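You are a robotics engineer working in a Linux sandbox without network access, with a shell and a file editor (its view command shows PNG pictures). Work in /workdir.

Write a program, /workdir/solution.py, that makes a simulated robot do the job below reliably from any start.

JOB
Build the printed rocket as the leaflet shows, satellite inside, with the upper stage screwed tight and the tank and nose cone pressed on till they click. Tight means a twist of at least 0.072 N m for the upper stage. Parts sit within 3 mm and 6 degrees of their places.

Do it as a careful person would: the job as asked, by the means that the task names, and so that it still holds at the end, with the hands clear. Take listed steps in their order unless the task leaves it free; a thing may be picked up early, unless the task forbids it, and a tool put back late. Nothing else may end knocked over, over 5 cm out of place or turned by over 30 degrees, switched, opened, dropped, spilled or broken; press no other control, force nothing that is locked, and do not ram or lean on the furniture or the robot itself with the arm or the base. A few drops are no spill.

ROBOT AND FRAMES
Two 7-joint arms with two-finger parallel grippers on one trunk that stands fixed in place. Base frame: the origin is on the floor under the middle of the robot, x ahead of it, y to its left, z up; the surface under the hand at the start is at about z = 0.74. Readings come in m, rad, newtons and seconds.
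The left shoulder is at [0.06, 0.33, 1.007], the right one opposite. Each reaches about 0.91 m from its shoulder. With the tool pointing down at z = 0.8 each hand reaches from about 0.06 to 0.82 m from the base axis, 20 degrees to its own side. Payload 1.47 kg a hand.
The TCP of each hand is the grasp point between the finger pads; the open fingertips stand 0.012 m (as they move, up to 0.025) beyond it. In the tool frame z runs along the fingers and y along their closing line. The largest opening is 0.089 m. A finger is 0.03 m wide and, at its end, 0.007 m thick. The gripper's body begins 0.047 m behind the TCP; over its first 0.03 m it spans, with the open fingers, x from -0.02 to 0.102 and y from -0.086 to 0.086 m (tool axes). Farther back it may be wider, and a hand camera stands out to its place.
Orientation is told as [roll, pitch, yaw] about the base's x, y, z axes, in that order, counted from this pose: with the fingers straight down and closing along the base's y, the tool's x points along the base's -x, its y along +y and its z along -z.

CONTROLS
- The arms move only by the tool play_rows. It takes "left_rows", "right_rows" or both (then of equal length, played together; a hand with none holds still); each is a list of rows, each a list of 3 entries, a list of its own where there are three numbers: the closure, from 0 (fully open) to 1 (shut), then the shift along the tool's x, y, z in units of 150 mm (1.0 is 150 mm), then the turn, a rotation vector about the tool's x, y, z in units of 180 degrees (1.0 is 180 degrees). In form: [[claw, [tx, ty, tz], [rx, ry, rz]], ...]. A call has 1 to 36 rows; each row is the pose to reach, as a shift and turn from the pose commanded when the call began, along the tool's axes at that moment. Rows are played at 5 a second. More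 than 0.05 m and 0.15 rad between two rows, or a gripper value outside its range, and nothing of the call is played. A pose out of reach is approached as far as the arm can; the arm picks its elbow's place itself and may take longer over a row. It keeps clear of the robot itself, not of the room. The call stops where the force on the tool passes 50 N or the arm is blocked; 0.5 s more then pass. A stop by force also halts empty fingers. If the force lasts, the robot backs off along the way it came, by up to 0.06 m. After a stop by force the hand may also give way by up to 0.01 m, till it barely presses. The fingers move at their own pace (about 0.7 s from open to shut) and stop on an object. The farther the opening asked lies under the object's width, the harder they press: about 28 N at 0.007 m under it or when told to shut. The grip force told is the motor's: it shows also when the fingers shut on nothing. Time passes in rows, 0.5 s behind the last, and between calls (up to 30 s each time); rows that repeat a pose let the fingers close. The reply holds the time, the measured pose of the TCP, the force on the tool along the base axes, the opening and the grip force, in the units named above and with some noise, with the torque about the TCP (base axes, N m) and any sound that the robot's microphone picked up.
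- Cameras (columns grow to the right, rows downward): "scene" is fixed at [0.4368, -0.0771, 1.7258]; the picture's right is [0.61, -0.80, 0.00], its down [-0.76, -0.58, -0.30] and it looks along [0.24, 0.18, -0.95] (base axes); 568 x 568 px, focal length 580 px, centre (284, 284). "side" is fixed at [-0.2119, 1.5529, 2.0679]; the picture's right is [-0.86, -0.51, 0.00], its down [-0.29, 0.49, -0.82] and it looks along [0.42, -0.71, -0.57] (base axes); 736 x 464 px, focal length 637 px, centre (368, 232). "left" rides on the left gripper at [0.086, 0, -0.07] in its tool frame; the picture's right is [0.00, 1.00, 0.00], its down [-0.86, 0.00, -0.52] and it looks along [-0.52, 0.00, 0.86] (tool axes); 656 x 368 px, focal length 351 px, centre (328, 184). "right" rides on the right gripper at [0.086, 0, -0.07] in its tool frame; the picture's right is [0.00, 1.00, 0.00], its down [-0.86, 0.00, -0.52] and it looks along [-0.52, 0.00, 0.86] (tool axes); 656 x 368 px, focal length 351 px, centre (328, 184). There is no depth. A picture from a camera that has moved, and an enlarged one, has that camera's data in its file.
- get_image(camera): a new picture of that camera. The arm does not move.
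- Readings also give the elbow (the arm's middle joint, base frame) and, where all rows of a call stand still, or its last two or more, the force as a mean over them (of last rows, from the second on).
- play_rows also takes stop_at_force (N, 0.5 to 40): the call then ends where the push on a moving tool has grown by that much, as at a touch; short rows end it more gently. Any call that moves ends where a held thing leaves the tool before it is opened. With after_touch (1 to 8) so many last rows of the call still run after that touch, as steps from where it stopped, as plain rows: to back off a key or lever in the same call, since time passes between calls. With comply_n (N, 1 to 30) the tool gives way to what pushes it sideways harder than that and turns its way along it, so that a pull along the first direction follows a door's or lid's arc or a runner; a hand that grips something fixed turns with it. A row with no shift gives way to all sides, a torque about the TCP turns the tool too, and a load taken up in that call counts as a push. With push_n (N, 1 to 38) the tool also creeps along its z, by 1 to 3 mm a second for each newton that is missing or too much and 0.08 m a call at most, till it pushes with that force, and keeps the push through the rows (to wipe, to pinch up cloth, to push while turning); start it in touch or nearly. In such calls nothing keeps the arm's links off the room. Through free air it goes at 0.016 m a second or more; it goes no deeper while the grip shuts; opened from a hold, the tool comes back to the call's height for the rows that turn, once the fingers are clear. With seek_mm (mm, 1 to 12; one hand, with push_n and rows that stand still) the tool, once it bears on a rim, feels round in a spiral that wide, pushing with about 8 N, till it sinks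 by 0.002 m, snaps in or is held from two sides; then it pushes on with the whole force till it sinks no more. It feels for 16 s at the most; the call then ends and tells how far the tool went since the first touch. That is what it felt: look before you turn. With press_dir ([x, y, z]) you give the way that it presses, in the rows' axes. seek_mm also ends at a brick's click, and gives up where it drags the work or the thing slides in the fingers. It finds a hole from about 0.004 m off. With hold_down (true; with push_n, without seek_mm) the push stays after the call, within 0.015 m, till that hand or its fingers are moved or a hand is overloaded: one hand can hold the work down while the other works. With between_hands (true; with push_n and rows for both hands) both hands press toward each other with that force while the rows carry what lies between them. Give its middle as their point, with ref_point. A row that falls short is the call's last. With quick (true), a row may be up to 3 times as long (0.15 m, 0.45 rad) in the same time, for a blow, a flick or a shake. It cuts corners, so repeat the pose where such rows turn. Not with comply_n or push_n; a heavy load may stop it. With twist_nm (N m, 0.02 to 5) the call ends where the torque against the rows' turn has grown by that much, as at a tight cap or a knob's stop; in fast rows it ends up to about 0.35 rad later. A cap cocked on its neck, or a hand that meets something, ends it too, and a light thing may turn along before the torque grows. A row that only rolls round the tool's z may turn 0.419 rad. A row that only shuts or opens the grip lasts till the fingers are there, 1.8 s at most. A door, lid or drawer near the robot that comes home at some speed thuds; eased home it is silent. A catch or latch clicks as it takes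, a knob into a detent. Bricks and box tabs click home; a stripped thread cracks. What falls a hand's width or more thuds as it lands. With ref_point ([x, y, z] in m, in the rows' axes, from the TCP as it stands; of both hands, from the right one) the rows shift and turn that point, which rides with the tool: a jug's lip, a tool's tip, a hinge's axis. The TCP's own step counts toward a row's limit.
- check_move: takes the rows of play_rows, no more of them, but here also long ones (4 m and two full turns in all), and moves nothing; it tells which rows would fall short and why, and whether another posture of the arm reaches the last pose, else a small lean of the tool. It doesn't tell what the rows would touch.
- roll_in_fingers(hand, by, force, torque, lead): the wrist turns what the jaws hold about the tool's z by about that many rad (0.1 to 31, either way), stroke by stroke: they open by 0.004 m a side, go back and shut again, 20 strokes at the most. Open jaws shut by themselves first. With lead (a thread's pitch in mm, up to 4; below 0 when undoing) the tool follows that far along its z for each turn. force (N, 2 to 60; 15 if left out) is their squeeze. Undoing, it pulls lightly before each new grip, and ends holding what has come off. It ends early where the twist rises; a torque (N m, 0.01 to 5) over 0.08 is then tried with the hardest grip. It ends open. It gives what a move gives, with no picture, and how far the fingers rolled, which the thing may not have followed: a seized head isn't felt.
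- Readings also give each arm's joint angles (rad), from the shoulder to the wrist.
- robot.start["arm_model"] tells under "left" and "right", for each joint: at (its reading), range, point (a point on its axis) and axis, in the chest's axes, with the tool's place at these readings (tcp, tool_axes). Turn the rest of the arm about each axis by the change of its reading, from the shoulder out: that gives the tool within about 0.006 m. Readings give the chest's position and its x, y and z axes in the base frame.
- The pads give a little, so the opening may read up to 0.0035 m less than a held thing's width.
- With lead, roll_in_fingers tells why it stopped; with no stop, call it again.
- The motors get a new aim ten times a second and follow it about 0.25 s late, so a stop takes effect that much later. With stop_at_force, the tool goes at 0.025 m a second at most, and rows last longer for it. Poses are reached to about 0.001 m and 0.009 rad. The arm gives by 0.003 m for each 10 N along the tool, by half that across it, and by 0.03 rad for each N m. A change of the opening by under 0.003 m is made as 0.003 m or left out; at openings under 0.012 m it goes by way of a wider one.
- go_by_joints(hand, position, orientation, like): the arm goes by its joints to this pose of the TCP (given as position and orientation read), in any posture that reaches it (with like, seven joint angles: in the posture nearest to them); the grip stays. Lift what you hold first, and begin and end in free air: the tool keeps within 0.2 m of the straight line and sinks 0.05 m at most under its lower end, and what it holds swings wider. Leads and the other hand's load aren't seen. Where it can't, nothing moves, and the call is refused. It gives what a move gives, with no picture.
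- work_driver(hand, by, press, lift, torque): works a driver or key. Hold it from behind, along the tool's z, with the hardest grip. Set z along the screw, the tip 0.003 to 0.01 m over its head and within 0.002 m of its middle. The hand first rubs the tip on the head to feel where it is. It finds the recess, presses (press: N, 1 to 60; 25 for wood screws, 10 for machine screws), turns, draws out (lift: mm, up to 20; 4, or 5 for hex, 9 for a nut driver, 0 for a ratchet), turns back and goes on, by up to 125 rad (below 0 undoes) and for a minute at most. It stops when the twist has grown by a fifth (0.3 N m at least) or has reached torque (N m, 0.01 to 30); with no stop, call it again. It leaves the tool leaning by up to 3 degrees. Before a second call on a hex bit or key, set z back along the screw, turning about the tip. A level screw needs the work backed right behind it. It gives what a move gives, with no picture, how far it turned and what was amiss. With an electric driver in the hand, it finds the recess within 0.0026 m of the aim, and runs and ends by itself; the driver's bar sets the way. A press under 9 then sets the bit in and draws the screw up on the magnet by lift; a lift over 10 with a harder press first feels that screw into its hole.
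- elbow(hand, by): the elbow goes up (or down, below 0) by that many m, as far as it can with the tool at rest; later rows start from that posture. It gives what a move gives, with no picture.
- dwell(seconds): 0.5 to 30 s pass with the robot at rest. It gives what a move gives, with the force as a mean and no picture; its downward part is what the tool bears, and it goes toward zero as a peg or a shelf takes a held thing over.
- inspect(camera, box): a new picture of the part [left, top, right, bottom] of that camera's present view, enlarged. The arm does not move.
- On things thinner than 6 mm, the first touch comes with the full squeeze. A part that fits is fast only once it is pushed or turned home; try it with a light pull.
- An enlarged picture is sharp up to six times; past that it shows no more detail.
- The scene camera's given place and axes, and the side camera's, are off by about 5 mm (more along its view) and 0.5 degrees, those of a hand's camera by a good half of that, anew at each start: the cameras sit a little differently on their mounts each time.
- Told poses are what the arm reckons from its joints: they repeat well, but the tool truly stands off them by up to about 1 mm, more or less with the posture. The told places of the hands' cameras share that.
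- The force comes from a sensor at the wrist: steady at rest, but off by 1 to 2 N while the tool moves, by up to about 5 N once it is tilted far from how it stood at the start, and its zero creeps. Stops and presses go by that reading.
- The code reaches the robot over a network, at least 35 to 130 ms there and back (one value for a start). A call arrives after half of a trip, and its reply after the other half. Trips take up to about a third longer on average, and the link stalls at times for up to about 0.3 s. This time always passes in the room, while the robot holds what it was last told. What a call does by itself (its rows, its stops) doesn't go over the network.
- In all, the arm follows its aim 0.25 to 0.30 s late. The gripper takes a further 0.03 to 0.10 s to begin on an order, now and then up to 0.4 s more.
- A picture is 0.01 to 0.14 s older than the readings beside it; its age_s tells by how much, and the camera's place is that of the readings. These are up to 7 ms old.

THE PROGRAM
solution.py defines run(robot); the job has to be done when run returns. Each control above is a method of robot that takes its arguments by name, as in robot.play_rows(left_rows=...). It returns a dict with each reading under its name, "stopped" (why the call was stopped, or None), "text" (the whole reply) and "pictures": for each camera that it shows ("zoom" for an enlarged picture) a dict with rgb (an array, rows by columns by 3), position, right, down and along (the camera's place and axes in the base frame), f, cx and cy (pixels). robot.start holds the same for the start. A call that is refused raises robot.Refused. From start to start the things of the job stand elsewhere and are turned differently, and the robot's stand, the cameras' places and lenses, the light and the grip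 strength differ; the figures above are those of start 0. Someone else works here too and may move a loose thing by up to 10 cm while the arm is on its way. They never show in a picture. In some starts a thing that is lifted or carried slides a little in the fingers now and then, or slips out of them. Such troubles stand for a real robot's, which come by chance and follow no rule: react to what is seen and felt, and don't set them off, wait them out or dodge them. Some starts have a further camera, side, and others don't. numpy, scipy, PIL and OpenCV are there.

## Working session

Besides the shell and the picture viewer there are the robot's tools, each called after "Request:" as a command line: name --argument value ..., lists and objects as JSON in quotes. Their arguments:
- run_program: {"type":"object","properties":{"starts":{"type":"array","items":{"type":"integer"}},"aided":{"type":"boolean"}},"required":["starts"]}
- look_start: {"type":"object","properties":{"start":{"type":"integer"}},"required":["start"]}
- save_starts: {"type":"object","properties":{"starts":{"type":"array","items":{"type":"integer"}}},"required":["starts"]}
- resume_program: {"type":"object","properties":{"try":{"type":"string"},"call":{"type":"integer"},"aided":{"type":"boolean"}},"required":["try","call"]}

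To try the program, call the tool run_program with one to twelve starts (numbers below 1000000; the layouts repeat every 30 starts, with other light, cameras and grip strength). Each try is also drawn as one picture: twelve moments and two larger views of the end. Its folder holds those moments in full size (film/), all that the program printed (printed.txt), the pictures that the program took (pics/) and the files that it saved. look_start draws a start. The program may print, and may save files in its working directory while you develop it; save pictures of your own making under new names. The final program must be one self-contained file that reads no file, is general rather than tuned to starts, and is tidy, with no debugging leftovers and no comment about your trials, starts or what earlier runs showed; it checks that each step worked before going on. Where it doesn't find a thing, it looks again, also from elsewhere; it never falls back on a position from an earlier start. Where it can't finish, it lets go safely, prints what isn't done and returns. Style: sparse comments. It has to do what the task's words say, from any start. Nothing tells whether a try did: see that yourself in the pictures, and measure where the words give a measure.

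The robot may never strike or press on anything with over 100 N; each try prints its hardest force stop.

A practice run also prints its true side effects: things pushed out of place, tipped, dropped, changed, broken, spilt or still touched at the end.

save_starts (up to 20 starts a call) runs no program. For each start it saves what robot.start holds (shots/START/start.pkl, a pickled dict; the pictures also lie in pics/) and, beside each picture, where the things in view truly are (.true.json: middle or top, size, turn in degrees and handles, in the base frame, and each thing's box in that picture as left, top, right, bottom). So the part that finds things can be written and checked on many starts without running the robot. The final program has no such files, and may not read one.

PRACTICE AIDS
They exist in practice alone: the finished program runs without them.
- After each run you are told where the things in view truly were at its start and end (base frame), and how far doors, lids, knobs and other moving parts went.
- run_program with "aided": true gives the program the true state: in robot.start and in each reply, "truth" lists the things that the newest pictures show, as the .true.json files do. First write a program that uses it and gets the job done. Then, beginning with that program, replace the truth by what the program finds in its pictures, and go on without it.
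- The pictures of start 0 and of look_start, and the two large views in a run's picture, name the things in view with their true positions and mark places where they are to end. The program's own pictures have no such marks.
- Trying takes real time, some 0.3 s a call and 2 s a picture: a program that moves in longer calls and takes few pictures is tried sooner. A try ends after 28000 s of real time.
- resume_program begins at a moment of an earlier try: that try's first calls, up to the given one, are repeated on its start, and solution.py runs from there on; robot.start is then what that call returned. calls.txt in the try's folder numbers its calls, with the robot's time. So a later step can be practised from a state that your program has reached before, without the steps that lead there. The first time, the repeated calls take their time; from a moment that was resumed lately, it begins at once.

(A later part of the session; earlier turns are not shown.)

```bash
cd /workdir && cat src/s3_vision.py
```

```text
# ---------------------------------------------------------------- vision

SWELL = 0.5


def ramp(x, low, high):
    return np.clip((x - low) / (high - low), 0, 1)


class View:
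    """A picture with its camera. `blockers` are (mesh, pose) pairs that may hide things."""

    def __init__(self, picture, correction=np.eye(4), blockers=()):
        self.T = frame(picture['position'], [picture[k] for k in ('right', 'down', 'along')]) @ correction
        self.f, self.centre = float(picture['f']), np.array([picture['cx'], picture['cy']]) - 0.5
        self.rgb = np.asarray(picture['rgb'], np.float32) + 4
        self.size = np.array(self.rgb.shape[1::-1])
        self.tone = cv2.GaussianBlur(np.sqrt(self.rgb), (0, 0), 0.9)
        self.grain = np.median(norm(self.tone[:, 2:] - self.tone[:, :-2])) / 2
        self.blockers = list(blockers)

    @cached_property
    def colours(self):
        """How much each pixel looks like each colour of the kit."""
        r, g, b = np.log(cv2.GaussianBlur(self.rgb, (0, 0), 0.7)).transpose(2, 0, 1)
        light, warmth = b - np.median(b), r - b - np.percentile(r - b, 70)
        plain = ramp(np.abs(r - b - 0.2), 0.7, 0.5)
        return {'red': ramp(r - g, 0.5, 0.8) * ramp(g - b, 0.7, 0.45),
                'orange': ramp(r - g, 0.4, 0.6) * ramp(g - b, 0.45, 0.7),
                'yellow': ramp(r - g, 0.6, 0.45) * ramp(g - b, 0.7, 1.0),
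                'blue': ramp(b - r, 0.3, 0.6),
                'white': ramp(light, 0.1, 0.35) * plain,
                'black': ramp(light, -0.4, -0.7) * plain,
                'grey': ramp(warmth, -0.1, -0.2) * ramp(np.abs(light + 0.15), 0.6, 0.4) * plain}

    @cached_property
    def ridges(self):
        """Sharp edges as two channels that tell their direction, modulo a half turn. Soft shadows drop out."""
        dy, dx = np.gradient(self.tone, axis=(0, 1))
        doubled = ((dx + 1j * dy) ** 2).sum(axis=2)
        slope = np.sqrt(np.abs(doubled)).astype(np.float32)
        sharp = slope - cv2.morphologyEx(slope, cv2.MORPH_OPEN, np.ones((5, 5)))
        doubled *= ramp(sharp, self.grain, self.grain + 0.3) / (slope ** 2 + 1e-9)
        return np.dstack([doubled.real, doubled.imag]).astype(np.float32)

    def stain(self, kind):
        return np.max([self.colours[c] for c in kind.colours], axis=0).astype(np.float32)

    def pixels(self, local):
        return local[..., :2] / np.maximum(local[..., 2:], 0.005) * self.f + self.centre

    def project(self, points):
        return self.pixels(apply(inv(self.T), points))

    def shows(self, px, margin=3):
        return ((px > margin) & (px < self.size - 1 - margin)).all(axis=-1)

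    def scale(self, point):
        """Pixels per metre at a point."""
        return self.f / max(0.02, apply(inv(self.T), point)[2])

    def window(self, point, radius):
        """The box of pixels, shaped like the picture, that holds a ball around a point."""
        half = np.minimum(max(31, radius * self.scale(point)) * self.size / self.size[1], self.size / 2)
        px = np.clip(self.project(point), half, self.size - half)
        return [int(v) for v in np.r_[px - half, px + half]]

    def ground(self, px, z):
        ray = self.T[:3, :3] @ np.r_[(px - self.centre) / self.f, 1]
        return self.T[:3, 3] + ray * (z - self.T[2, 3]) / min(ray[2], -1e-3)

    def silhouette(self, points, T):
        return cv2.convexHull(self.project(apply(T, points)).astype(np.float32))[:, 0]

    def outline(self, mesh, T, density, others=()):
        """Visible edge points of a mesh (in its own frame), their normals in the picture and their outer sides."""
        M = inv(self.T) @ T
        edges, outer = mesh.outline(inv(M)[:3, 3])
        a, b = self.pixels(apply(M, mesh.vertices))[edges.T]
        length = norm(b - a) * ((np.maximum(a, b) > 0) & (np.minimum(a, b) < self.size)).all(axis=1) + 1e-9
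        ends = np.cumsum(length)
        spacing = max(min(150, mesh.radius * self.scale(apply(T, mesh.middle))) / density, ends[-1] / 3000)
        s = np.arange(spacing / 2, ends[-1], spacing)
        k = np.searchsorted(ends, s)
        t = ((ends[k] - s) / length[k])[:, None]
        points = mesh.vertices[edges[k, 0]] * t + mesh.vertices[edges[k, 1]] * (1 - t)
        normals = (b - a)[k, ::-1] * (-1, 1) / length[k, None]
        local = apply(M, points)
        seen = self.shows(self.pixels(local)) & (local[:, 2] > 0.02)
        for other, U in [(mesh, T), *self.blockers, *others]:
            seen[seen] = ~other.hides(inv(self.T) @ U, local[seen])
        return points[seen], normals[seen], outer[k[seen]]

    def share_seen(self, thing, others=()):
        local = apply(inv(self.T) @ thing.T, thing.mesh.points[::5])
        seen = self.shows(self.pixels(local))
        for other, U in [*self.blockers, *others]:
            seen &= ~other.hides(inv(self.T) @ U, local)
        return seen.mean()

    def edges(self, px, normals, reach):
        """Distance along each normal to the nearest clear edge, and how clear that edge is."""
        s = np.arange(-int(2 * reach) - 5, int(2 * reach) + 6)
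        grid, along = px[:, None] + s[:, None] * normals[:, None], normals[:, None, ::-1] * (-1, 1)
        profile = np.mean([cv2.remap(self.tone, (grid + o * along).astype(np.float32), None, cv2.INTER_LINEAR,
                                     borderMode=cv2.BORDER_REPLICATE) for o in range(-2, 3)], axis=0)
        slope = norm(profile[:, 2:] - profile[:, :-2]) / 2
        left, mid, right, s = slope[:, 2:-4], slope[:, 3:-3], slope[:, 4:-2], s[4:-4]
        sharp = mid - np.minimum(slope[:, :-6], slope[:, 6:])
        clear = ramp(sharp, self.grain, self.grain + 0.2 + 0.05 * reach) * (mid >= right) * (mid > left)
        best = np.arange(len(px)), (clear * np.exp(-0.5 * (s / reach) ** 2)).argmax(axis=1)
        between = 0.5 * (left - right)[best] / np.minimum((left - 2 * mid + right)[best], -1e-6)
        return s[best[1]] + np.clip(between, -0.5, 0.5), clear[best]


def agreement(view, mesh, T, others=(), tolerance=0.25 * MM):
    """For each visible edge point of a mesh, how well the picture bears it out (0 to 1)."""
    points, normals, _ = view.outline(mesh, T, 45, others)
    if len(points) < 25:
        return np.zeros(25)
    slack = max(0.7, tolerance * view.scale(apply(T, mesh.middle)))
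    offset, clear = view.edges(view.project(apply(T, points)), normals, slack)
    return ramp(clear, 0, 0.6) * np.exp(-0.5 * (offset / slack) ** 2)


def evidence(view, mesh, T, others=(), tolerance=0.25 * MM):
    """A measure for rival poses, which unlike the mean agreement does not favour one that shows few edges."""
    return (agreement(view, mesh, T, others, tolerance) - 0.3).sum()


def fit(view, mesh, T, spread, axes=np.eye(3), others=(), reach=3 * MM):
    """Refines a pose on the picture's edges.

    `spread` tells how far off the given pose may be: mm along and degrees about `axes`.
    Shading and blur make a contour look a little wide or narrow, which is fitted along.
    """
    expected, pivot = T, pose(apply(T, mesh.middle), axes)
    stiffness = 1 / np.r_[spread * np.repeat([MM, DEG], 3), SWELL] ** 2
    scale = view.scale(pivot[:3, 3])
    finest = max(1.0, 0.25 * MM * scale)
    for step in range(12):
        within = max(finest, reach * scale * 0.7 ** step)
        points, normals, outer = view.outline(mesh, T, 50, others)
        if len(points) < 25:
            break
        M = inv(view.T) @ pivot
        arms = apply(inv(pivot) @ T, points)
        local = apply(M, arms)
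        offset, clear = view.edges(view.pixels(local), normals, within)
        slope = np.c_[normals, -(normals * local[:, :2]).sum(1) / local[:, 2]] * view.f / local[:, 2:] @ M[:3, :3]
        J = np.c_[slope, np.cross(arms, slope), outer]
        weight = clear / (1 + (offset / (0.6 * within)) ** 2) / within ** 2
        drift = np.r_[to_twist(inv(pivot) @ T @ inv(expected) @ pivot), 0]
        change = np.linalg.solve(J.T @ (J * weight[:, None]) + np.diag(stiffness),
                                 J.T @ (weight * offset) - stiffness * drift)
        T = pivot @ from_twist(change[:6]) @ inv(pivot) @ T
    return T


def match(view, mesh, poses, reach, stain, others=()):
    """Slides each pose across the picture; returns (score, pose) pairs, the best first."""
    middle = apply(poses[0], mesh.middle)
    cell = np.clip(mesh.radius / 32, 0.7 * MM, 2.5 * MM)
    zoom, half, play = 1 / (cell * view.scale(middle)), int(1.3 * mesh.radius / cell) + 4, int(reach / cell) + 1
    origin = view.project(middle)
    ridges = cv2.GaussianBlur(view.ridges, (0, 0), 1 / zoom) * np.hypot(1, 0.7 / zoom)
    features = cv2.warpAffine(np.dstack([ridges, stain]),
                              np.c_[np.eye(2) * zoom, half + play - origin * zoom], (2 * (half + play) + 1,) * 2)
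    found = []
    for T in poses:
        points, normals, _ = view.outline(mesh, T, 20, others)
        if len(points) < 15:
            continue
        template = np.zeros((2 * half + 1, 2 * half + 1, 3), np.float32)
        u, v = np.clip(np.round((view.project(apply(T, points)) - origin) * zoom + half), 0, 2 * half).astype(int).T
        wanted = (normals @ (1, 1j)) ** 2 / len(points)
        np.add.at(template[..., :2], (v, u), np.c_[wanted.real, wanted.imag])
        hull = np.round((view.silhouette(mesh.vertices, T) - origin) * zoom + half).astype(np.int32)
        inside = cv2.fillConvexPoly(np.zeros(template.shape[:2], np.float32), hull, 1)
        around = cv2.dilate(inside, np.ones((7, 7))) - inside
        template[..., 2] = 0.5 * (inside / max(1, inside.sum()) - around / max(1, around.sum()))
        _, score, _, place = cv2.minMaxLoc(cv2.matchTemplate(features.astype(np.float32), template, cv2.TM_CCORR))
        centre = apply(T, mesh.middle)
        moved = view.ground(view.project(centre) + (np.array(place) - play) / zoom, centre[2]) - centre
        found.append((score, pose(moved) @ T))
    return sorted(found, key=lambda f: -f[0])


def best_spin(view, kind, T, others=()):
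    """The pose turned about its axis to where a round body's slots, key or rail fit best."""
    span = 32 if kind is BOOSTER else 88
    return max((T @ turn(EZ, a * DEG) for a in range(-span, span + 1, 4)),
               key=lambda U: evidence(view, kind.mesh, U, others, 0.6 * MM))


def set_on(point, mesh, T):
    """The pose shifted so that the mesh rests on a point of the floor."""
    return pose(point - np.r_[apply(T, mesh.middle)[:2], apply(T, mesh.vertices)[:, 2].min()]) @ T


def resting_poses(kind, rest, point):
    yaws = [0] if abs(rest[2, 2]) > 0.99 else np.arange(0, 360, 12)
    yaws = {TRAY: np.arange(0, 180, 4), FIN: np.arange(0, 360, 10), BOOSTER: np.arange(0, 360, 12)}.get(kind, yaws)
    return [set_on(point, kind.mesh, turn(EZ, yaw * DEG) @ rest) for yaw in yaws]


def settle(view, kind, T, others=(), level=2.0, mesh=None):
    """Fits a resting thing from a close guess; `level` tells how well its height is known (mm)."""
    mesh, tilt = mesh or kind.mesh, 0.2 * level if abs(T[2, 2]) > 0.995 else 4
    spread = (10, 10, level, tilt, tilt, 15)
    T = fit(view, mesh, T, spread, others=others, reach=np.clip(mesh.radius / 20, 2.5 * MM, 5 * MM))
    if mesh in (STAND.mesh, TANK.mesh, BOOSTER.mesh):
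        T = fit(view, mesh, best_spin(view, kind, T, others), spread, others=others, reach=1.5 * MM)
    return Thing(kind, T, agreement(view, mesh, T, others).mean(), mesh)


def contrast(view, thing, stain):
    """How much more of its colour there is inside a thing's outline than around it."""
    hull = view.silhouette(thing.mesh.vertices, thing.T)
    inside = cv2.fillConvexPoly(np.zeros(stain.shape, np.uint8), np.round(hull).astype(np.int32), 1)
    around = cv2.dilate(inside, np.ones((9, 9))) - cv2.dilate(inside, np.ones((3, 3)))
    return (stain * inside).sum() / max(inside.sum(), cv2.contourArea(hull), 1) - cv2.mean(stain, around)[0]


def identify(view, kind, point, others, stain):
    """The likeliest pose of a thing near a point of the floor, with its score."""
    guesses = [guess for rest in kind.rests for guess in
               match(view, kind.mesh, resting_poses(kind, rest, point), 0.8 * kind.mesh.radius, stain, others)[:2]]
    top = max([score for score, _ in guesses], default=0)
    things = [settle(view, kind, T, others) for score, T in guesses if score > max(0.45, 0.8 * top)]
    rated = [(t.quality + 0.4 * min(0.6, contrast(view, t, stain)) + 0.1 * (t.tilt < 0.1), t)
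             for t in things if view.share_seen(t, others) > 0.45]
    rivals = [pair for pair in rated if pair[0] > max(score for score, _ in rated) - 0.15]
    return max(rivals, default=(0, None),
               key=lambda pair: evidence(view, kind.mesh, pair[1].T, others) * (1.25 if pair[1].tilt < 0.1 else 1))


def detect(view, counts, area, floor, known=()):
    """Finds up to so many things of each kind within an area (x0, x1, y0, y1) of the table."""
    rays = np.dstack([*np.meshgrid(*[(np.arange(n) - c) / view.f for n, c in zip(view.size, view.centre)]),
                      np.ones(view.size[::-1])]) @ view.T[:3, :3].T
    x, y, _ = (view.T[:3, 3] + rays * (TABLE + 0.03 - view.T[2, 3]) / np.minimum(rays[..., 2:], -1e-3)).transpose(2, 0, 1)
    free = ((x > area[0]) & (x < area[1]) & (y > area[2]) & (y < area[3])).astype(np.float32)
    others, found = [(thing.mesh, thing.T) for thing in known], []

    def blank(image, thing):
        for shell in thing.mesh.shells[thing.kind is STAND:]:
            cv2.fillConvexPoly(image, np.round(view.silhouette(np.concatenate(shell.rings) * MM, thing.T)).astype(np.int32), 0)

    for thing in known:
        blank(free, thing)
    scale = view.scale(view.ground(view.size / 2, TABLE))
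    for kind, count in counts.items():
        stain, radius, rated = view.stain(kind), kind.mesh.radius * scale, []
        left, surround = stain * free, cv2.blur(stain, (int(3 * radius),) * 2)
        edged = ramp(cv2.blur(norm(view.ridges) * free, (int(radius) + 1,) * 2) * radius, 0, 3) if kind is not TRAY else 1
        for _ in range(30 if kind is COLLAR else count + 4):
            _, strength, _, px = cv2.minMaxLoc((cv2.blur(left, (int(0.5 * radius) + 1,) * 2) - surround) * edged)
            if strength < {COLLAR: 0.05, FIN: 0.15, BOOSTER: 0.15, UPPER: 0.15}.get(kind, 0.3) or sum(score > 0.9 for score, _ in rated) == count:
                break
            cv2.circle(left, px, int(0.7 * radius), 0, -1)
            point = view.ground(np.array(px), TABLE + kind.mesh.middle[2])
            score, thing = identify(view, kind, np.r_[point[:2], floor(point)], others, stain)
            if score > 0.75 and all(norm(thing.middle - t.middle) > 0.6 * kind.mesh.radius for _, t in rated):
                blank(left, thing)
                rated.append((score, thing))
        for _, thing in sorted(rated, key=lambda pair: -pair[0])[:count]:
            found.append(thing)
            if kind is not TRAY:
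                others.append((thing.mesh, thing.T))
                blank(free, thing)
    return found


def mount_error(views, sightings):
    """A hand camera's offset on its mount, from poses of the stand as seen from several sides."""
    points = STAND.mesh.vertices[::25]
    first = sightings[0]

    def residuals(x):
        stand = pose((first[0, 3] + x[6], first[1, 3] + x[7], TABLE)) @ turn(EZ, bearing(first[:3, 0]) + x[8])
        misses = [apply(view.T @ from_twist(x[:6]) @ inv(view.T) @ T @ turn(EZ, np.pi * (T[:3, 0] @ first[:3, 0] < 0)), points)
                  - apply(stand, points) for view, T in zip(views, sightings)]
        return np.r_[np.ravel(misses) / MM, x[:3] / (4 * MM), x[3:6] / (0.4 * DEG)]

    return from_twist(least_squares(residuals, np.zeros(9), x_scale=MM).x[:6])
```

```bash
cd /workdir && cat src/s4_arm.py src/s5_plan.py
```

```text
# ---------------------------------------------------------------- arms

DOWN = pose(axes=np.diag([-1.0, 1.0, -1.0]))
OPEN = 0.0888


class Setback(Exception):
    """A step did not work out; the robot is fit to go on."""


def fingertip(width):
    """How far the fingertips stand beyond the TCP; they swing forward as they close."""
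    return np.sqrt(0.055 ** 2 - (width / 2 - 0.009) ** 2) - 0.030


@lru_cache(None)
def gripper(width_mm):
    """Boxes (x0, x1, y0, y1, z0, z1 in mm) around the hand, those of the fingers first."""
    half, tip = width_mm / 2, fingertip(width_mm * MM) / MM
    finger = [(16, half, half + 7, tip - 40, tip), (9, half, half + 14, tip - 42, tip - 9),
              (14, half, half + 19, -55, tip - 40), (7, half, half + 32, -75, tip - 49),
              (7, half, 54 + 0.39 * width_mm, -75, tip - 60)]
    return [(-x, x, *sorted((s * y0, s * y1)), z0, z1) for x, y0, y1, z0, z1 in finger for s in (1, -1)] + [
        (-28, 28, -53, 53, -100, -47), (-39, 39, -53, 53, -200, -85),
        (30, 114, -13, 13, -130, -67), (-59, -30, -18, 18, -121, -83)]


@lru_cache(None)
def finger_mesh(width_mm):
    return Mesh(*[block(*box) for box in gripper(width_mm)[:6]])


@lru_cache(None)
def gripper_points(width_mm):
    grids = [product(*[np.linspace(a, b, int((b - a) / 9) + 2) for a, b in np.reshape(box, (3, 2))])
             for box in gripper(width_mm)]
    return np.array([point for grid in grids for point in grid]) * MM


class Chain:
    """One arm's kinematics, from the model that the robot tells."""

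    def __init__(self, model, chest):
        self.at, self.limits = np.array(model['at']), np.array(model['range'])
        self.points = apply(chest, model['point'])
        self.axes = np.array([unit(a) for a in model['axis']]) @ chest[:3, :3].T
        self.tool = chest @ frame(model['tcp'], model['tool_axes'])
        self.shoulder = self.points[0]
        self.side = np.sign(self.shoulder[1])

    def forward(self, q):
        """The tool's pose, and each joint's place and axis."""
        R, t = np.eye(3), np.zeros(3)
        points, axes = np.empty((7, 3)), np.empty((7, 3))
        for i, step in enumerate(rot(self.axes * (q - self.at)[:, None])):
            points[i], axes[i] = R @ self.points[i] + t, R @ self.axes[i]
            R = R @ step
            t = points[i] - R @ self.points[i]
        return pose(t, R) @ self.tool, points, axes

    def solve(self, T, seed):
        """Joint angles for a pose, with the third joint left as in the seed; None if out of range."""
        q, free = np.array(seed, float), [0, 1, 3, 4, 5, 6]
        for _ in range(25):
            now, points, axes = self.forward(q)
            error = np.r_[T[:3, 3] - now[:3, 3], 0.3 * rotvec(T[:3, :3] @ now[:3, :3].T)]
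            if np.abs(error).max() < 2e-4:
                q = wrap(q)
                margin = min((q - self.limits[:, 0]).min(), (self.limits[:, 1] - q).min())
                return q if margin > 0.1 and q[3] > 0.6 else None
            J = np.c_[np.cross(axes, now[:3, 3] - points), 0.3 * axes][free].T
            step = J.T @ np.linalg.solve(J @ J.T + 1e-4 * np.eye(6), error)
            q[free] += step / max(1.0, np.abs(step).max() / 0.6)
        return None

    def postures(self, T):
        """Elbow-up postures that reach a pose, the plainest first."""
        wrist = apply(T, (0, 0, -0.247)) - self.shoulder
        if not 0.18 < norm(wrist) < 0.73:
            return
        for swivel in (0.0, -0.6, 0.6, -1.1, 1.1):
            seed = np.array([-self.side * bearing(wrist), 0.5, swivel, 1.6, 0, 1.1, 0])
            seed[6] = -self.side * bearing(self.forward(seed)[0][:3, :3].T @ T[:3, 0])
            q = self.solve(T, seed)
            if q is not None:
                yield q

    def reaches(self, *poses):
        """A posture for the first pose from which the others are a short move away, or None."""
        for q in self.postures(poses[0]):
            rest = [self.solve(T, q) for T in poses[1:]]
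            if all(other is not None and np.abs(other - q).max() < 1.0 for other in rest):
                return q
        return None


class Arm:
    def __init__(self, robot, readings, name):
        self.robot, self.readings, self.name = robot, readings, name
        self.chain = Chain(readings['arm_model'][name], frame(readings['chest position'], readings['chest axes']))
        self.aim, self.claw = self.T, 0.0
        self.lens = View(robot.start['pictures'][name])
        self.mount = inv(self.T) @ self.lens.T
        self.correction, self.calibrated = np.eye(4), False
        self.load, self.grasp, self.grip_width = None, None, 0.0
        self.parked, self.clicked = False, False

    def reading(self, what):
        return np.array(self.readings[f'{self.name}_{what}'], float)

    @property
    def T(self):
        axes = Rotation.from_euler('xyz', self.reading('orientation')).as_matrix()
        return pose(self.reading('position'), axes) @ DOWN

    @property
    def joints(self):
        return self.reading('joint angles')

    @property
    def width(self):
        return float(np.clip(self.reading('width'), 0, OPEN))

    @property
    def holding(self):
        return self.load is not None and self.width > max(0.45 * self.grip_width, (1 - self.claw) * OPEN + 1.5 * MM)

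    @property
    def held(self):
        """The load as a thing in the room. `grasp` is the tool's pose in the load's frame."""
        return Thing(self.load, self.T @ inv(self.grasp))

    def call(self, control, **arguments):
        try:
            reply = getattr(self.robot, control)(**arguments)
        except self.robot.Refused as refusal:
            raise Setback(f'{control} was refused: {refusal}') from refusal
        self.readings.update({k: v for k, v in reply.items() if k.startswith(('left_', 'right_'))})
        self.clicked |= any(sound in str(reply.get('heard')) for sound in ('snap', 'click'))
        return reply

    def arrived(self, reply, target):
        """Keeps track of the commanded pose, from which rows are counted, and of the load."""
        self.parked = False
        miss = to_twist(inv(target) @ self.T)
        self.aim = self.T if reply['stopped'] or norm(miss[:3]) > 3 * MM else target @ from_twist(miss / 2)
        if self.load and not self.holding:
            kind, self.load = self.load, None
            raise Setback(f'the {kind.name} slipped out of the fingers')
        return reply

    def glide(self, target, step=0.03, rest=0, **options):
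        """Moves the tool in a straight line, `step` metres a row."""
        twist = to_twist(inv(self.aim) @ target)
        count = int(min(36 - rest, max(norm(twist[:3]) / step, norm(twist[3:]) / 0.12) + 0.999)) or 1
        rows = [[self.claw, list(twist[:3] * k / count / 0.15), list(twist[3:] * k / count / np.pi)]
                for k in [*range(1, count + 1), *[count] * rest]]
        return self.arrived(self.call('play_rows', **{f'{self.name}_rows': rows}, **options), target)

    def rise(self, height, **options):
        return self.glide(shift(z=height) @ self.aim, **options)

    def swing_to(self, q, splits=2):
        """Goes by the joints to a posture, in shorter legs where the robot refuses the whole way."""
        target = self.chain.forward(q)[0]
        orientation = Rotation.from_matrix((target @ DOWN)[:3, :3]).as_euler('xyz')
        try:
            reply = self.call('go_by_joints', hand=self.name, position=list(target[:3, 3]),
                              orientation=list(orientation), like=list(q))
        except Setback:
            if not splits:
                raise
            reply = self.swing_to((self.joints + q) / 2, splits - 1)
            return reply if reply['stopped'] else self.swing_to(q, splits - 1)
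        return self.arrived(reply, target)

    def set_width(self, width):
        self.claw = float(np.clip(1 - width / OPEN, 0, 1))
        return self.call('play_rows', **{f'{self.name}_rows': [[self.claw, [0, 0, 0], [0, 0, 0]]]})

    def look(self, point=None, radius=0.0):
        """A picture from the hand's camera, enlarged around a point if one is given."""
        if point is None:
            picture = self.call('get_image', camera=self.name)['pictures'][self.name]
        else:
            self.lens.T = self.T @ self.mount @ self.correction
            picture = self.call('inspect', camera=self.name, box=self.lens.window(point, radius))['pictures']['zoom']
        return View(picture, self.correction, [(finger_mesh(round(self.width / MM)), self.T)])
# ---------------------------------------------------------------- planning

SIDES = 0.61


def floor_level(things, points):
    """The height of the table, tray floor or stand's foot under points."""
    level = np.full(np.shape(points)[:-1], TABLE)
    for thing in things:
        if thing.kind in (TRAY, STAND):
            local = np.abs(apply(inv(thing.T), points)[..., :2])
            on = (local < (0.12, 0.11)).all(axis=-1) if thing.kind is TRAY else norm(local) < 0.065
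            level = np.where(on, TABLE + (TRAY_FLOOR if thing.kind is TRAY else 11 * MM), level)
    return level


class Space:
    """What a hand has to keep clear of: things, the floor, the leaflet leaning back behind the trays, the sides."""

    def __init__(self, things, back, extra=()):
        self.things, self.back, self.extra = things, back, extra
        self.points = np.concatenate([[(9, 9, 9)], *[apply(t.T, t.mesh.points) for t in things], *extra])
        self.tree = cKDTree(self.points)

    def above_floor(self, points):
        return (points[:, 2] - floor_level(self.things, points)).min()

    def inside(self, points):
        leaflet = (self.back - points[:, 0]) * np.cos(28 * DEG) + (points[:, 2] - TABLE) * np.sin(28 * DEG)
        return min(leaflet.min(), SIDES - np.abs(points[:, 1]).max())

    def hand_gaps(self, T, width):
        """The hand's distance from the nearest obstacle and from the floor."""
        boxes = np.reshape(gripper(round(width / MM)), (-1, 3, 2)) * MM
        corners = apply(T, boxes[:, range(3), list(product((0, 1), repeat=3))].reshape(-1, 3))
        local = apply(inv(T), self.points[norm(self.points - apply(T, (0, 0, -0.06))) < 0.16])[:, None]
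        outside = np.maximum(np.maximum(boxes[..., 0] - local, local - boxes[..., 1]), 0)
        nearest = np.sqrt((outside ** 2).sum(axis=2).min(initial=1.0))
        return min(nearest, self.inside(corners)), self.above_floor(corners)

    def load_gap(self, mesh, T):
        points = apply(T, mesh.points[::3])
        return min(self.tree.query(points, distance_upper_bound=0.05)[0].min(),
                   self.above_floor(points), self.inside(points))

    def gap(self, arm, q, width):
        """The least clearance of arm, hand and load in a posture."""
        T, joints, _ = arm.chain.forward(q)
        limb = np.r_[np.linspace(joints[3], joints[5], 8), np.linspace(joints[5], joints[6], 4)]
        gaps = [self.tree.query(limb)[0].min(), self.above_floor(limb), self.inside(limb)]
        gaps = [min(gaps) - 0.065, *self.hand_gaps(T, width)]
        return min(gaps + [self.load_gap(arm.load.mesh, T @ inv(arm.grasp))] if arm.load else gaps)


def raised(chain, q, z):
    """The posture with the tool lifted to a height, drawn in toward the shoulder where it has to be."""
    T = chain.forward(q)[0]
    if T[2, 3] > z - 5 * MM:
        return q
    inward = unit((chain.shoulder - T[:3, 3]) * (1, 1, 0))
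    for draw in np.arange(0, 0.15, 0.02):
        lifted = chain.solve(pose(inward * draw + EZ * (z - T[2, 3])) @ T, q)
        if lifted is not None and np.abs(lifted - q).max() < 1.5:
            return lifted
    return q


def route(arm, goal, space, margin=12 * MM):
    """Postures that lead to a goal posture over the lowest clear path, or None."""
    start, width = arm.joints, arm.width
    ends = [(arm.chain.forward(q)[0][:3, 3], space.gap(arm, q, width)) for q in (start, goal)]

    def clear(q):
        here = arm.chain.forward(q)[0][:3, 3]
        needed = min(margin, *[gap - 0.3 * abs(gap) + 0.1 * norm((here - place)[:2]) for place, gap in ends])
        return space.gap(arm, q, width) >= needed

    low = min(place[2] for place, _ in ends)
    for lift in (0, 0.02, 0.04, 0.06, 0.09, 0.12, 0.16, 0.2, 0.25):
        path = [start, raised(arm.chain, start, low + lift), raised(arm.chain, goal, low + lift), goal]
        legs = [(a, b) for a, b in zip(path, path[1:]) if a is not b]
        if all(clear(q) for a, b in legs for q in np.linspace(a, b, int(norm((b - a)[:6]) * 30 + abs(b - a)[6] * 7) + 3)[1:-1]):
            return [b for _, b in legs]
    return None


Grasp = namedtuple('Grasp', 'cost G hold opening')


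def grasp_poses(holds):
    for hold in holds:
        for spin, pitch in product(hold.spins, hold.pitches):
            yield hold, (pose(np.array(hold.point) * MM) @ turn(EZ, spin * DEG) @ DOWN @ turn(EY, pitch * DEG)
                         @ shift(z=hold.depth * MM - fingertip(hold.width * MM)))


def grasps(arm, thing, holds, space, down):
    """Grasps of a thing that have room for the hand and point about `down`, the most convenient first."""
    options = []
    for hold, G in grasp_poses(holds):
        T = thing.T @ G
        tilt = angle_between(T[:3, 2], down)
        for spare in (14 * MM, 7 * MM) if tilt < 36 * DEG else ():
            opening = hold.width * MM + spare
            gap, height = space.hand_gaps(T, opening)
            if gap > 1.2 * MM and height > -1.5 * MM:
                gap = min(gap, *[space.hand_gaps(T @ shift(z=-back), opening)[0] for back in (0.02, 0.045)])
                outward = unit((T[:3, 3] - arm.chain.shoulder)[:2])
                cost = (tilt / (12 * DEG) + 8 * MM / (gap + 0.1 * MM) + 4 * MM / spare
                        + 0.4 * apart(T, arm.T)[1] + 2 * ramp(-T[:2, 0] @ outward, 0.7, 1))
                if gap > 1.2 * MM:
                    options.append(Grasp(cost, G, hold, opening))
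    return sorted(options, key=lambda grasp: grasp.cost)


def choose_grasp(arm, thing, holds, space, usable, down=-EZ):
    """A grasp that is usable for what follows, and the posture from which the hand comes in; or None."""
    whole, alone = Space([*space.things, thing], space.back, space.extra), Space([thing], 9)
    for grasp in grasps(arm, thing, holds, space, down)[:60]:
        T = thing.T @ grasp.G
        hovers = (T @ shift(z=-back) for back in np.arange(0.04, 0.11, 0.01))
        hover = next((H for H in hovers if min(*whole.hand_gaps(H, grasp.opening), alone.hand_gaps(H, 0)[0]) > 12 * MM), None)
        q = None if hover is None else arm.chain.reaches(hover, T, shift(z=0.025) @ T)
        if q is not None and whole.gap(arm, q, grasp.opening) > 8 * MM and usable(arm, grasp.G, grasp.hold.width * MM):
            return grasp, q
    return None
```

```bash
cd /workdir && cat src/s6_job.py src/s7_hands.py
```

```text
# ---------------------------------------------------------------- the workplace

SEARCH_ORDER = (TANK, CONE, FIN, SATELLITE, UPPER, BOOSTER, COLLAR)


class Workplace:
    """Knows what is where, and moves the hands among it."""

    def __init__(self, robot):
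        readings = dict(robot.start)
        self.arms = [Arm(robot, readings, name) for name in ('left', 'right')]
        self.trays, self.loose, self.rocket, self.mounted = [], [], None, []
        self.back, self.site = 0.9, np.array([0.42, 0.0, TABLE])
        self.scene_offset, self.stale = np.zeros(3), True

    def other(self, arm):
        return self.arms[arm is self.arms[0]]

    def nearer_arm(self, point):
        return self.arms[int(point[1] < 0)]

    @property
    def things(self):
        return self.loose + [self.rocket] if self.rocket else self.loose

    def space(self, arm, without=None):
        things, other = [t for t in self.trays + self.things if t is not without], self.other(arm)
        load = [apply(other.held.T, other.load.mesh.points)] if other.load and without is None else []
        return Space(things, self.back, [apply(other.T, gripper_points(round(other.width / MM))), *load])

    def around(self, thing):
        """The things that may hide a thing from a camera."""
        near = self.things + [arm.held for arm in self.arms if arm.load]
        return [(t.mesh, t.T) for t in near if 1e-6 < norm(t.middle - thing.middle) < 0.25]

    def floor(self, point):
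        return float(floor_level(self.trays + self.things, point))

    # ------------------------------------------------------------ moving about

    def travel(self, arm, goal):
        path = route(arm, goal, self.space(arm))
        if path is None and arm.T[2, 3] < 1.0:
            arm.rise(0.1, stop_at_force=9)
            path = route(arm, goal, self.space(arm))
        if path is None:
            raise Setback('found no clear way')
        for q in path:
            if np.abs(q - arm.joints).max() < 0.3 and abs(q[2] - arm.joints[2]) < 0.1:
                reply = arm.glide(arm.chain.forward(q)[0])
            else:
                reply = arm.swing_to(q)
            if reply['stopped']:
                raise Setback(f'stopped on the way: {reply["stopped"]}')

    def park(self, arm):
        if not arm.parked:
            side = arm.chain.side
            self.travel(arm, next(arm.chain.postures(shift(0.33, 0.45 * side, 1.03) @ turn(EZ, -1.2 * side) @ DOWN)))
            arm.parked = True

    def park_both(self):
        for arm in self.arms:
            self.park(arm)

    def view_from_above(self, point, distance, avoid=()):
        """Brings an empty hand's camera over a point, from a side other than those to avoid; returns the arm."""
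        arm = self.nearer_arm(point)
        arm = self.other(arm) if arm.load else arm
        self.park(self.other(arm))
        space, options = self.space(arm), []
        for yaw, pitch in product(range(0, 360, 30), (16, 0)):
            T = turn(EZ, yaw * DEG) @ DOWN @ turn(EY, pitch * DEG)
            camera = T @ arm.mount
            T[:3, 3] = point - distance * camera[:3, 2] - camera[:3, 3]
            q = next(arm.chain.postures(T), None)
            if q is not None and all(apart(T, U)[1] > 1.0 for U in avoid):
                options.append((np.abs(q - arm.joints).max() + 3 * abs(q[2]) - pitch / 16, q))
        for _, q in sorted(options, key=lambda option: option[0]):
            if space.gap(arm, q, arm.width) > 0.03:
                self.travel(arm, q)
                return arm
        return None

    def views_of(self, point, distance, sides=2):
        """Pictures of a point from several sides, each taken when it is asked for."""
        tried = []
        while len(tried) < sides and (arm := self.view_from_above(point, distance, tried)):
            tried.append(arm.T)
            yield arm.look()

    # ------------------------------------------------------------ finding things

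    def scene(self, whole=None, point=None, radius=0.0):
        """The scene camera's picture, or a part of the whole one, enlarged."""
        if whole is None:
            picture = self.arms[0].call('get_image', camera='scene')['pictures']['scene']
        else:
            box = whole.window(point, radius)
            picture = self.arms[0].call('inspect', camera='scene', box=box)['pictures']['zoom']
        return View({**picture, 'position': picture['position'] + self.scene_offset})

    def missing(self):
        placed = [kind for kind, _ in self.mounted] + [t.kind for t in self.loose] + [arm.load for arm in self.arms]
        return {kind: KIT[kind] - placed.count(kind) for kind in SEARCH_ORDER if KIT[kind] > placed.count(kind)}

    def gather(self, view, point, radius):
        """Adds the missing parts that a picture shows around a point."""
        area = point[0] - radius, min(point[0] + radius, self.back + 0.01), point[1] - radius, point[1] + radius
        self.loose += detect(view, self.missing(), area, self.floor, self.things)

    def survey(self):
        """Finds everything anew in the scene camera, with the arms out of its way."""
        self.park_both()
        whole, area = self.scene(), (0.25, 0.9, -0.55, 0.55)
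        self.trays = detect(whole, {TRAY: 2}, area, lambda point: TABLE) or self.trays
        if self.rocket is None:
            self.rocket = next(iter(detect(whole, {STAND: 1}, area, lambda point: TABLE)), None)
        if self.trays and not self.mounted:
            xs = np.concatenate([apply(t.T, t.mesh.vertices)[:, 0] for t in self.trays])
            self.back = max(xs.max(), self.rocket.T[0, 3] + 0.065 if self.rocket else 0)
            self.site[0] = np.clip(xs.min() - 0.115, 0.39, 0.47)
        self.loose, self.stale = [], False
        tiles = [self.site + (x, y, 0) for x, y in product((-0.02, 0.24), (0, 0.24, -0.24, 0.46, -0.46))]
        for point in [tray.middle for tray in self.trays] + tiles:
            if self.missing() and whole.shows(whole.project(point), -50):
                self.gather(self.scene(whole, point, 0.18), point, 0.14)

    def search(self, kind):
        """Looks for the missing parts of a kind: with the scene camera, then with the hands' from two sides."""
        if self.stale:
            self.survey()
        places = sorted((t.middle for t in self.trays), key=lambda p: -p[1] if kind in (FIN, BOOSTER) else p[1])
        for place in places + [self.site + (x, y, 0) for x, y in product((0, 0.22), (0, 0.25, -0.25))]:
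            views = self.views_of(place, 0.3)
            while kind in self.missing() and (view := next(views, None)):
                self.gather(view, place, 0.16)

    def refind(self, view, thing, reach, level=0.7, yaws=(0,)):
        """Brings a resting thing's pose up to date if a picture shows it near the known one."""
        others, T = self.around(thing), thing.T
        floor = TABLE if thing.kind is STAND else self.floor(thing.middle)
        if abs(apply(T, thing.mesh.vertices)[:, 2].min() - floor) < 8 * MM:
            T = swing(T[:3, 2], EZ) @ T if thing.tilt < 4 * DEG else T
            T = set_on(np.r_[thing.middle[:2], floor], thing.mesh, T)
        poses = [turned_about(thing.middle, turn(EZ, yaw * DEG), T) for yaw in yaws]
        for _, T in match(view, thing.mesh, poses, reach, view.stain(thing.kind), others)[:2]:
            seen = settle(view, thing.kind, T, others, level, thing.mesh)
            if seen.quality > 0.5:
                thing.T, thing.quality = seen.T, seen.quality
                return True
        return False

    def lose(self, thing):
        self.loose = [t for t in self.loose if t is not thing]
        self.rocket = None if thing is self.rocket else self.rocket
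# ---------------------------------------------------------------- taking hold

class Hands(Workplace):
    """Picks, passes and carries. `usable(arm, G, width)` tells whether a grasp will do for what follows."""

    def plan_pick(self, arm, thing, usable):
        def passable(giver, G, width):
            return self.plan_pass(giver, thing.kind, G, width, usable) is not None

        space = Space([t for t in self.trays + self.things if t is not thing], self.back)
        for holds, test in ((thing.kind.holds, usable), (thing.kind.passes, passable)):
            for hand in (arm, self.other(arm)):
                if choice := choose_grasp(hand, thing, holds, space, test):
                    return hand, *choice
        raise Setback(f'found no way to take the {thing.kind.name}')

    def pick(self, thing, usable):
        """Grips a resting thing and lifts it clear; returns the arm."""
        arm, looked = self.nearer_arm(thing.middle), False
        for _ in range(5):
            arm, grasp, q = self.plan_pick(arm, thing, usable)
            distance, angle = apart(arm.chain.forward(q)[0], arm.T)
            if looked and distance < 11 * MM and angle < 15 * DEG:
                break
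            self.park(self.other(arm))
            arm.set_width(grasp.opening)
            self.travel(arm, q)
            view, looked = arm.look(), True
            if not self.refind(view, thing, 30 * MM, 0.7 if arm.calibrated else 4.0):
                self.lose(thing)
                self.gather(view, thing.middle, 0.12)
                raise Setback(f'the {thing.kind.name} is no longer where it was')
            for near in self.loose:
                if near is not thing and norm(near.middle - thing.middle) < 0.1 and view.share_seen(near) > 0.8:
                    self.refind(view, near, 12 * MM)
        else:
            raise Setback(f'the {thing.kind.name} keeps moving')
        self.lose(thing)
        self.grip(arm, thing, grasp)
        space = self.space(arm)
        lift = next((h for h in np.arange(0.02, 0.09, 0.01) if space.load_gap(thing.mesh, shift(z=h) @ thing.T) > 12 * MM), 0.09)
        if arm.rise(lift, step=5 * MM, stop_at_force=30 if thing.kind is STAND else 8)['stopped']:
            self.release(arm)
            raise Setback(f'the {thing.kind.name} is stuck')
        return arm

    def grip(self, arm, thing, grasp):
        """Comes in from the hovering pose, feeling for anything in the way, and shuts the fingers."""
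        target = thing.T @ grasp.G
        if abs(arm.width - grasp.opening) > 3 * MM:
            arm.set_width(grasp.opening)
        hover = target @ shift(z=apply(inv(target), arm.T[:3, 3])[2])
        if apart(hover, arm.T)[0] > 2 * MM or apart(hover, arm.T)[1] > 2 * DEG:
            arm.glide(hover)
        arm.glide(target, step=5 * MM, stop_at_force=5)
        if apply(inv(target), arm.T[:3, 3])[2] > -3 * MM:
            arm.set_width(grasp.hold.shut * MM)
            if abs(arm.width - grasp.hold.width * MM) < min(4.5 * MM, 0.7 * grasp.hold.width * MM):
                off_centre = apply(inv(arm.T) @ thing.T, np.array(grasp.hold.point) * MM)[1]
                arm.load, arm.grip_width = thing.kind, arm.width
                arm.grasp = inv(thing.T) @ arm.T @ shift(y=off_centre)
                return
            arm.set_width(grasp.opening)
        arm.glide(hover)
        raise Setback(f'missed the {thing.kind.name}')

    def release(self, arm):
        arm.load = None
        if arm.width < arm.grip_width + 8 * MM:
            arm.set_width(arm.grip_width + 12 * MM)
        arm.glide(arm.aim @ shift(z=-0.05))

    def measure_load(self, arm, view):
        """Finds how the load sits in the fingers, where it may have slid, swung or rolled."""
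        held, pinch = arm.held, arm.T @ shift(z=fingertip(arm.width) - 5 * MM)
        others = self.around(held)

        def slid(xs, zs, pitches):
            return [pinch @ shift(x * MM, 0, z * MM) @ turn(EY, pitch * DEG) @ inv(pinch) @ held.T
                    for x, z, pitch in product(xs, zs, pitches)]

        def better(best, guesses, spread=(5, 0.5, 5, 1, 8, 3), reach=2.5 * MM, penalty=0.05):
            poses = [fit(view, held.mesh, guess, spread, pinch[:3, :3], others, reach) for guess in guesses]
            return max([best] + [(agreement(view, held.mesh, T, others).mean() - penalty, T) for T in poses],
                       key=lambda pair: pair[0])

        best = better((0, held.T), [held.T], (0.4, 0.4, 0.4, 0.5, 1, 1), 1.5 * MM, 0)
        best = better(best, slid((0, -3, 3), (0, 3.5), (0, -6, 6)))
        if best[0] < 0.6:
            best = better(best, slid((0, -7, 7), (0, 7, 12), (0, -14, 14, -28, 28)))
        if held.kind in (TANK, BOOSTER):
            best = better(best, [best_spin(view, held.kind, T, others) for T in (best[1], held.T)])
        quality, T = best
        if quality < 0.4:
            raise Setback(f'cannot see how the {held.kind.name} sits in the fingers')
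        if not held.kind.period:
            T = pose(T[:3, 3]) @ swing(held.T[:3, 2], T[:3, 2]) @ pose(axes=held.T[:3, :3])
        arm.grasp = inv(T) @ arm.T
        return quality

    # ------------------------------------------------------------ from hand to hand

    def plan_pass(self, giver, kind, G, width, usable):
        """A posture in which a part held with grasp G points its top at the other hand, or None."""
        taker, side = self.other(giver), giver.chain.side
        room = Space(self.trays + self.things, self.back)
        half = angle_between(G[:3, 2], -EZ) / 2
        tool = max((turn(EX, -side * half) @ turn(EZ, a * DEG) @ DOWN for a in range(0, 360, 30)),
                   key=lambda T: 0.02 * T[0, 0] - side * (T @ inv(G))[1, 2])
        spots = [(0.16, 0, 0.14), (0.16, 0, 0.19), (0.11, 0, 0.26), (0, 0, 0.33)]
        for spot, lean in product(spots, (20, 0)):
            T = pose(self.site + spot) @ turn(EY, -lean * DEG) @ tool
            thing, q = Thing(kind, T @ inv(G)), giver.chain.reaches(T, T @ shift(z=-0.05))
            if q is None or min(room.gap(giver, q, width), room.load_gap(kind.mesh, thing.T)) < 0.025:
                continue
            space = Space(room.things, self.back, [apply(T, gripper_points(round(width / MM)))])
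            if choose_grasp(taker, thing, kind.holds, space, usable, -thing.T[:3, 2]):
                return q
        return None

    def pass_over(self, giver, usable):
        """Lets the other hand take the load by its top; returns that arm."""
        taker, kind = self.other(giver), giver.load
        self.measure_load(giver, giver.look(giver.held.middle, 0.05))
        q = self.plan_pass(giver, kind, giver.grasp, giver.grip_width, usable)
        if q is None:
            raise Setback(f'found no way to pass the {kind.name} over')
        self.travel(giver, q)
        self.measure_load(giver, giver.look(giver.held.middle, 0.05))
        thing = giver.held
        for looks in range(4):
            choice = choose_grasp(taker, thing, kind.holds, self.space(taker, thing), usable, -thing.T[:3, 2])
            if choice is None:
                raise Setback(f'found no way to take the {kind.name} over')
            grasp, q = choice
            distance, angle = apart(taker.chain.forward(q)[0], taker.T)
            if looks and distance < 15 * MM and angle < 15 * DEG:
                break
            taker.set_width(grasp.opening)
            self.travel(taker, q)
            view, fingers = taker.look(), [(finger_mesh(round(giver.width / MM)), giver.T)]
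            thing.T = fit(view, kind.mesh, thing.T, (2, 2, 2, 2, 2, 4), others=fingers)
            if kind is TANK:
                thing.T = fit(view, kind.mesh, best_spin(view, kind, thing.T, fingers), (1, 1, 1, 1, 1, 4), others=fingers)
            giver.grasp = inv(thing.T) @ giver.T
        self.grip(taker, thing, grasp)
        self.release(giver)
        self.park(giver)
        return taker

    # ------------------------------------------------------------ carrying

    def reachable_places(self, arm, G, width, places, hover, space):
        """Those places where the hand has room, each with its cost and the posture that hovers over it."""
        for place in places:
            T = place @ G
            gap, height = space.hand_gaps(T, width + 12 * MM)
            q = arm.chain.reaches(place @ hover @ G, T) if gap > 1 * MM and height > -1.5 * MM else None
            if q is not None:
                yield (np.abs(q - arm.joints).max() + 3 * abs(q[2]) + 3 * ramp(abs(q[6]), 2.2, 3) + 20 * MM / gap), place, q

    def carry(self, arm, places, hover):
        """Lets the load hover over the most convenient of several places; returns that place."""
        self.park(self.other(arm))
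        options = list(self.reachable_places(arm, arm.grasp, arm.grip_width, places, hover, self.space(arm)))
        if not options:
            raise Setback(f'cannot reach a place for the {arm.load.name}')
        _, place, q = min(options, key=lambda option: option[0])
        self.travel(arm, q)
        return place

    def set_down(self, arm, points, yaws=range(0, 360, 30)):
        """Sets the load down on the first free one of several points: upright if it is held so, else as it hangs."""
        kind, space = arm.load, self.space(arm)
        rest = np.eye(4) if arm.grasp[2, 2] < -0.7 else DOWN @ inv(arm.grasp)
        free = [p for p in points if space.tree.query(p + EZ * 0.015)[0] > kind.mesh.radius + 0.015]
        places = [set_on(p, kind.mesh, turn(EZ, yaw * DEG) @ rest) for p in free[:1] for yaw in yaws]
        places = [shift(z=max(0, -space.hand_gaps(T @ arm.grasp, arm.grip_width)[1])) @ T for T in places]
        place = self.carry(arm, places, pose(0.02 * rest[2, :3]))
        arm.glide(shift(z=-8 * MM) @ place @ arm.grasp, step=2 * MM, stop_at_force=8 if kind is STAND else 3)
        thing = arm.held
        self.release(arm)
        return thing

    def put_aside(self, arm):
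        points = [self.site + (x, arm.chain.side * y, 0) for y, x in product((0.2, 0.28, 0.36), (0, -0.06))]
        thing = self.set_down(arm, points)
        if thing.kind is STAND:
            self.rocket = thing
        else:
            self.loose.append(thing)
```

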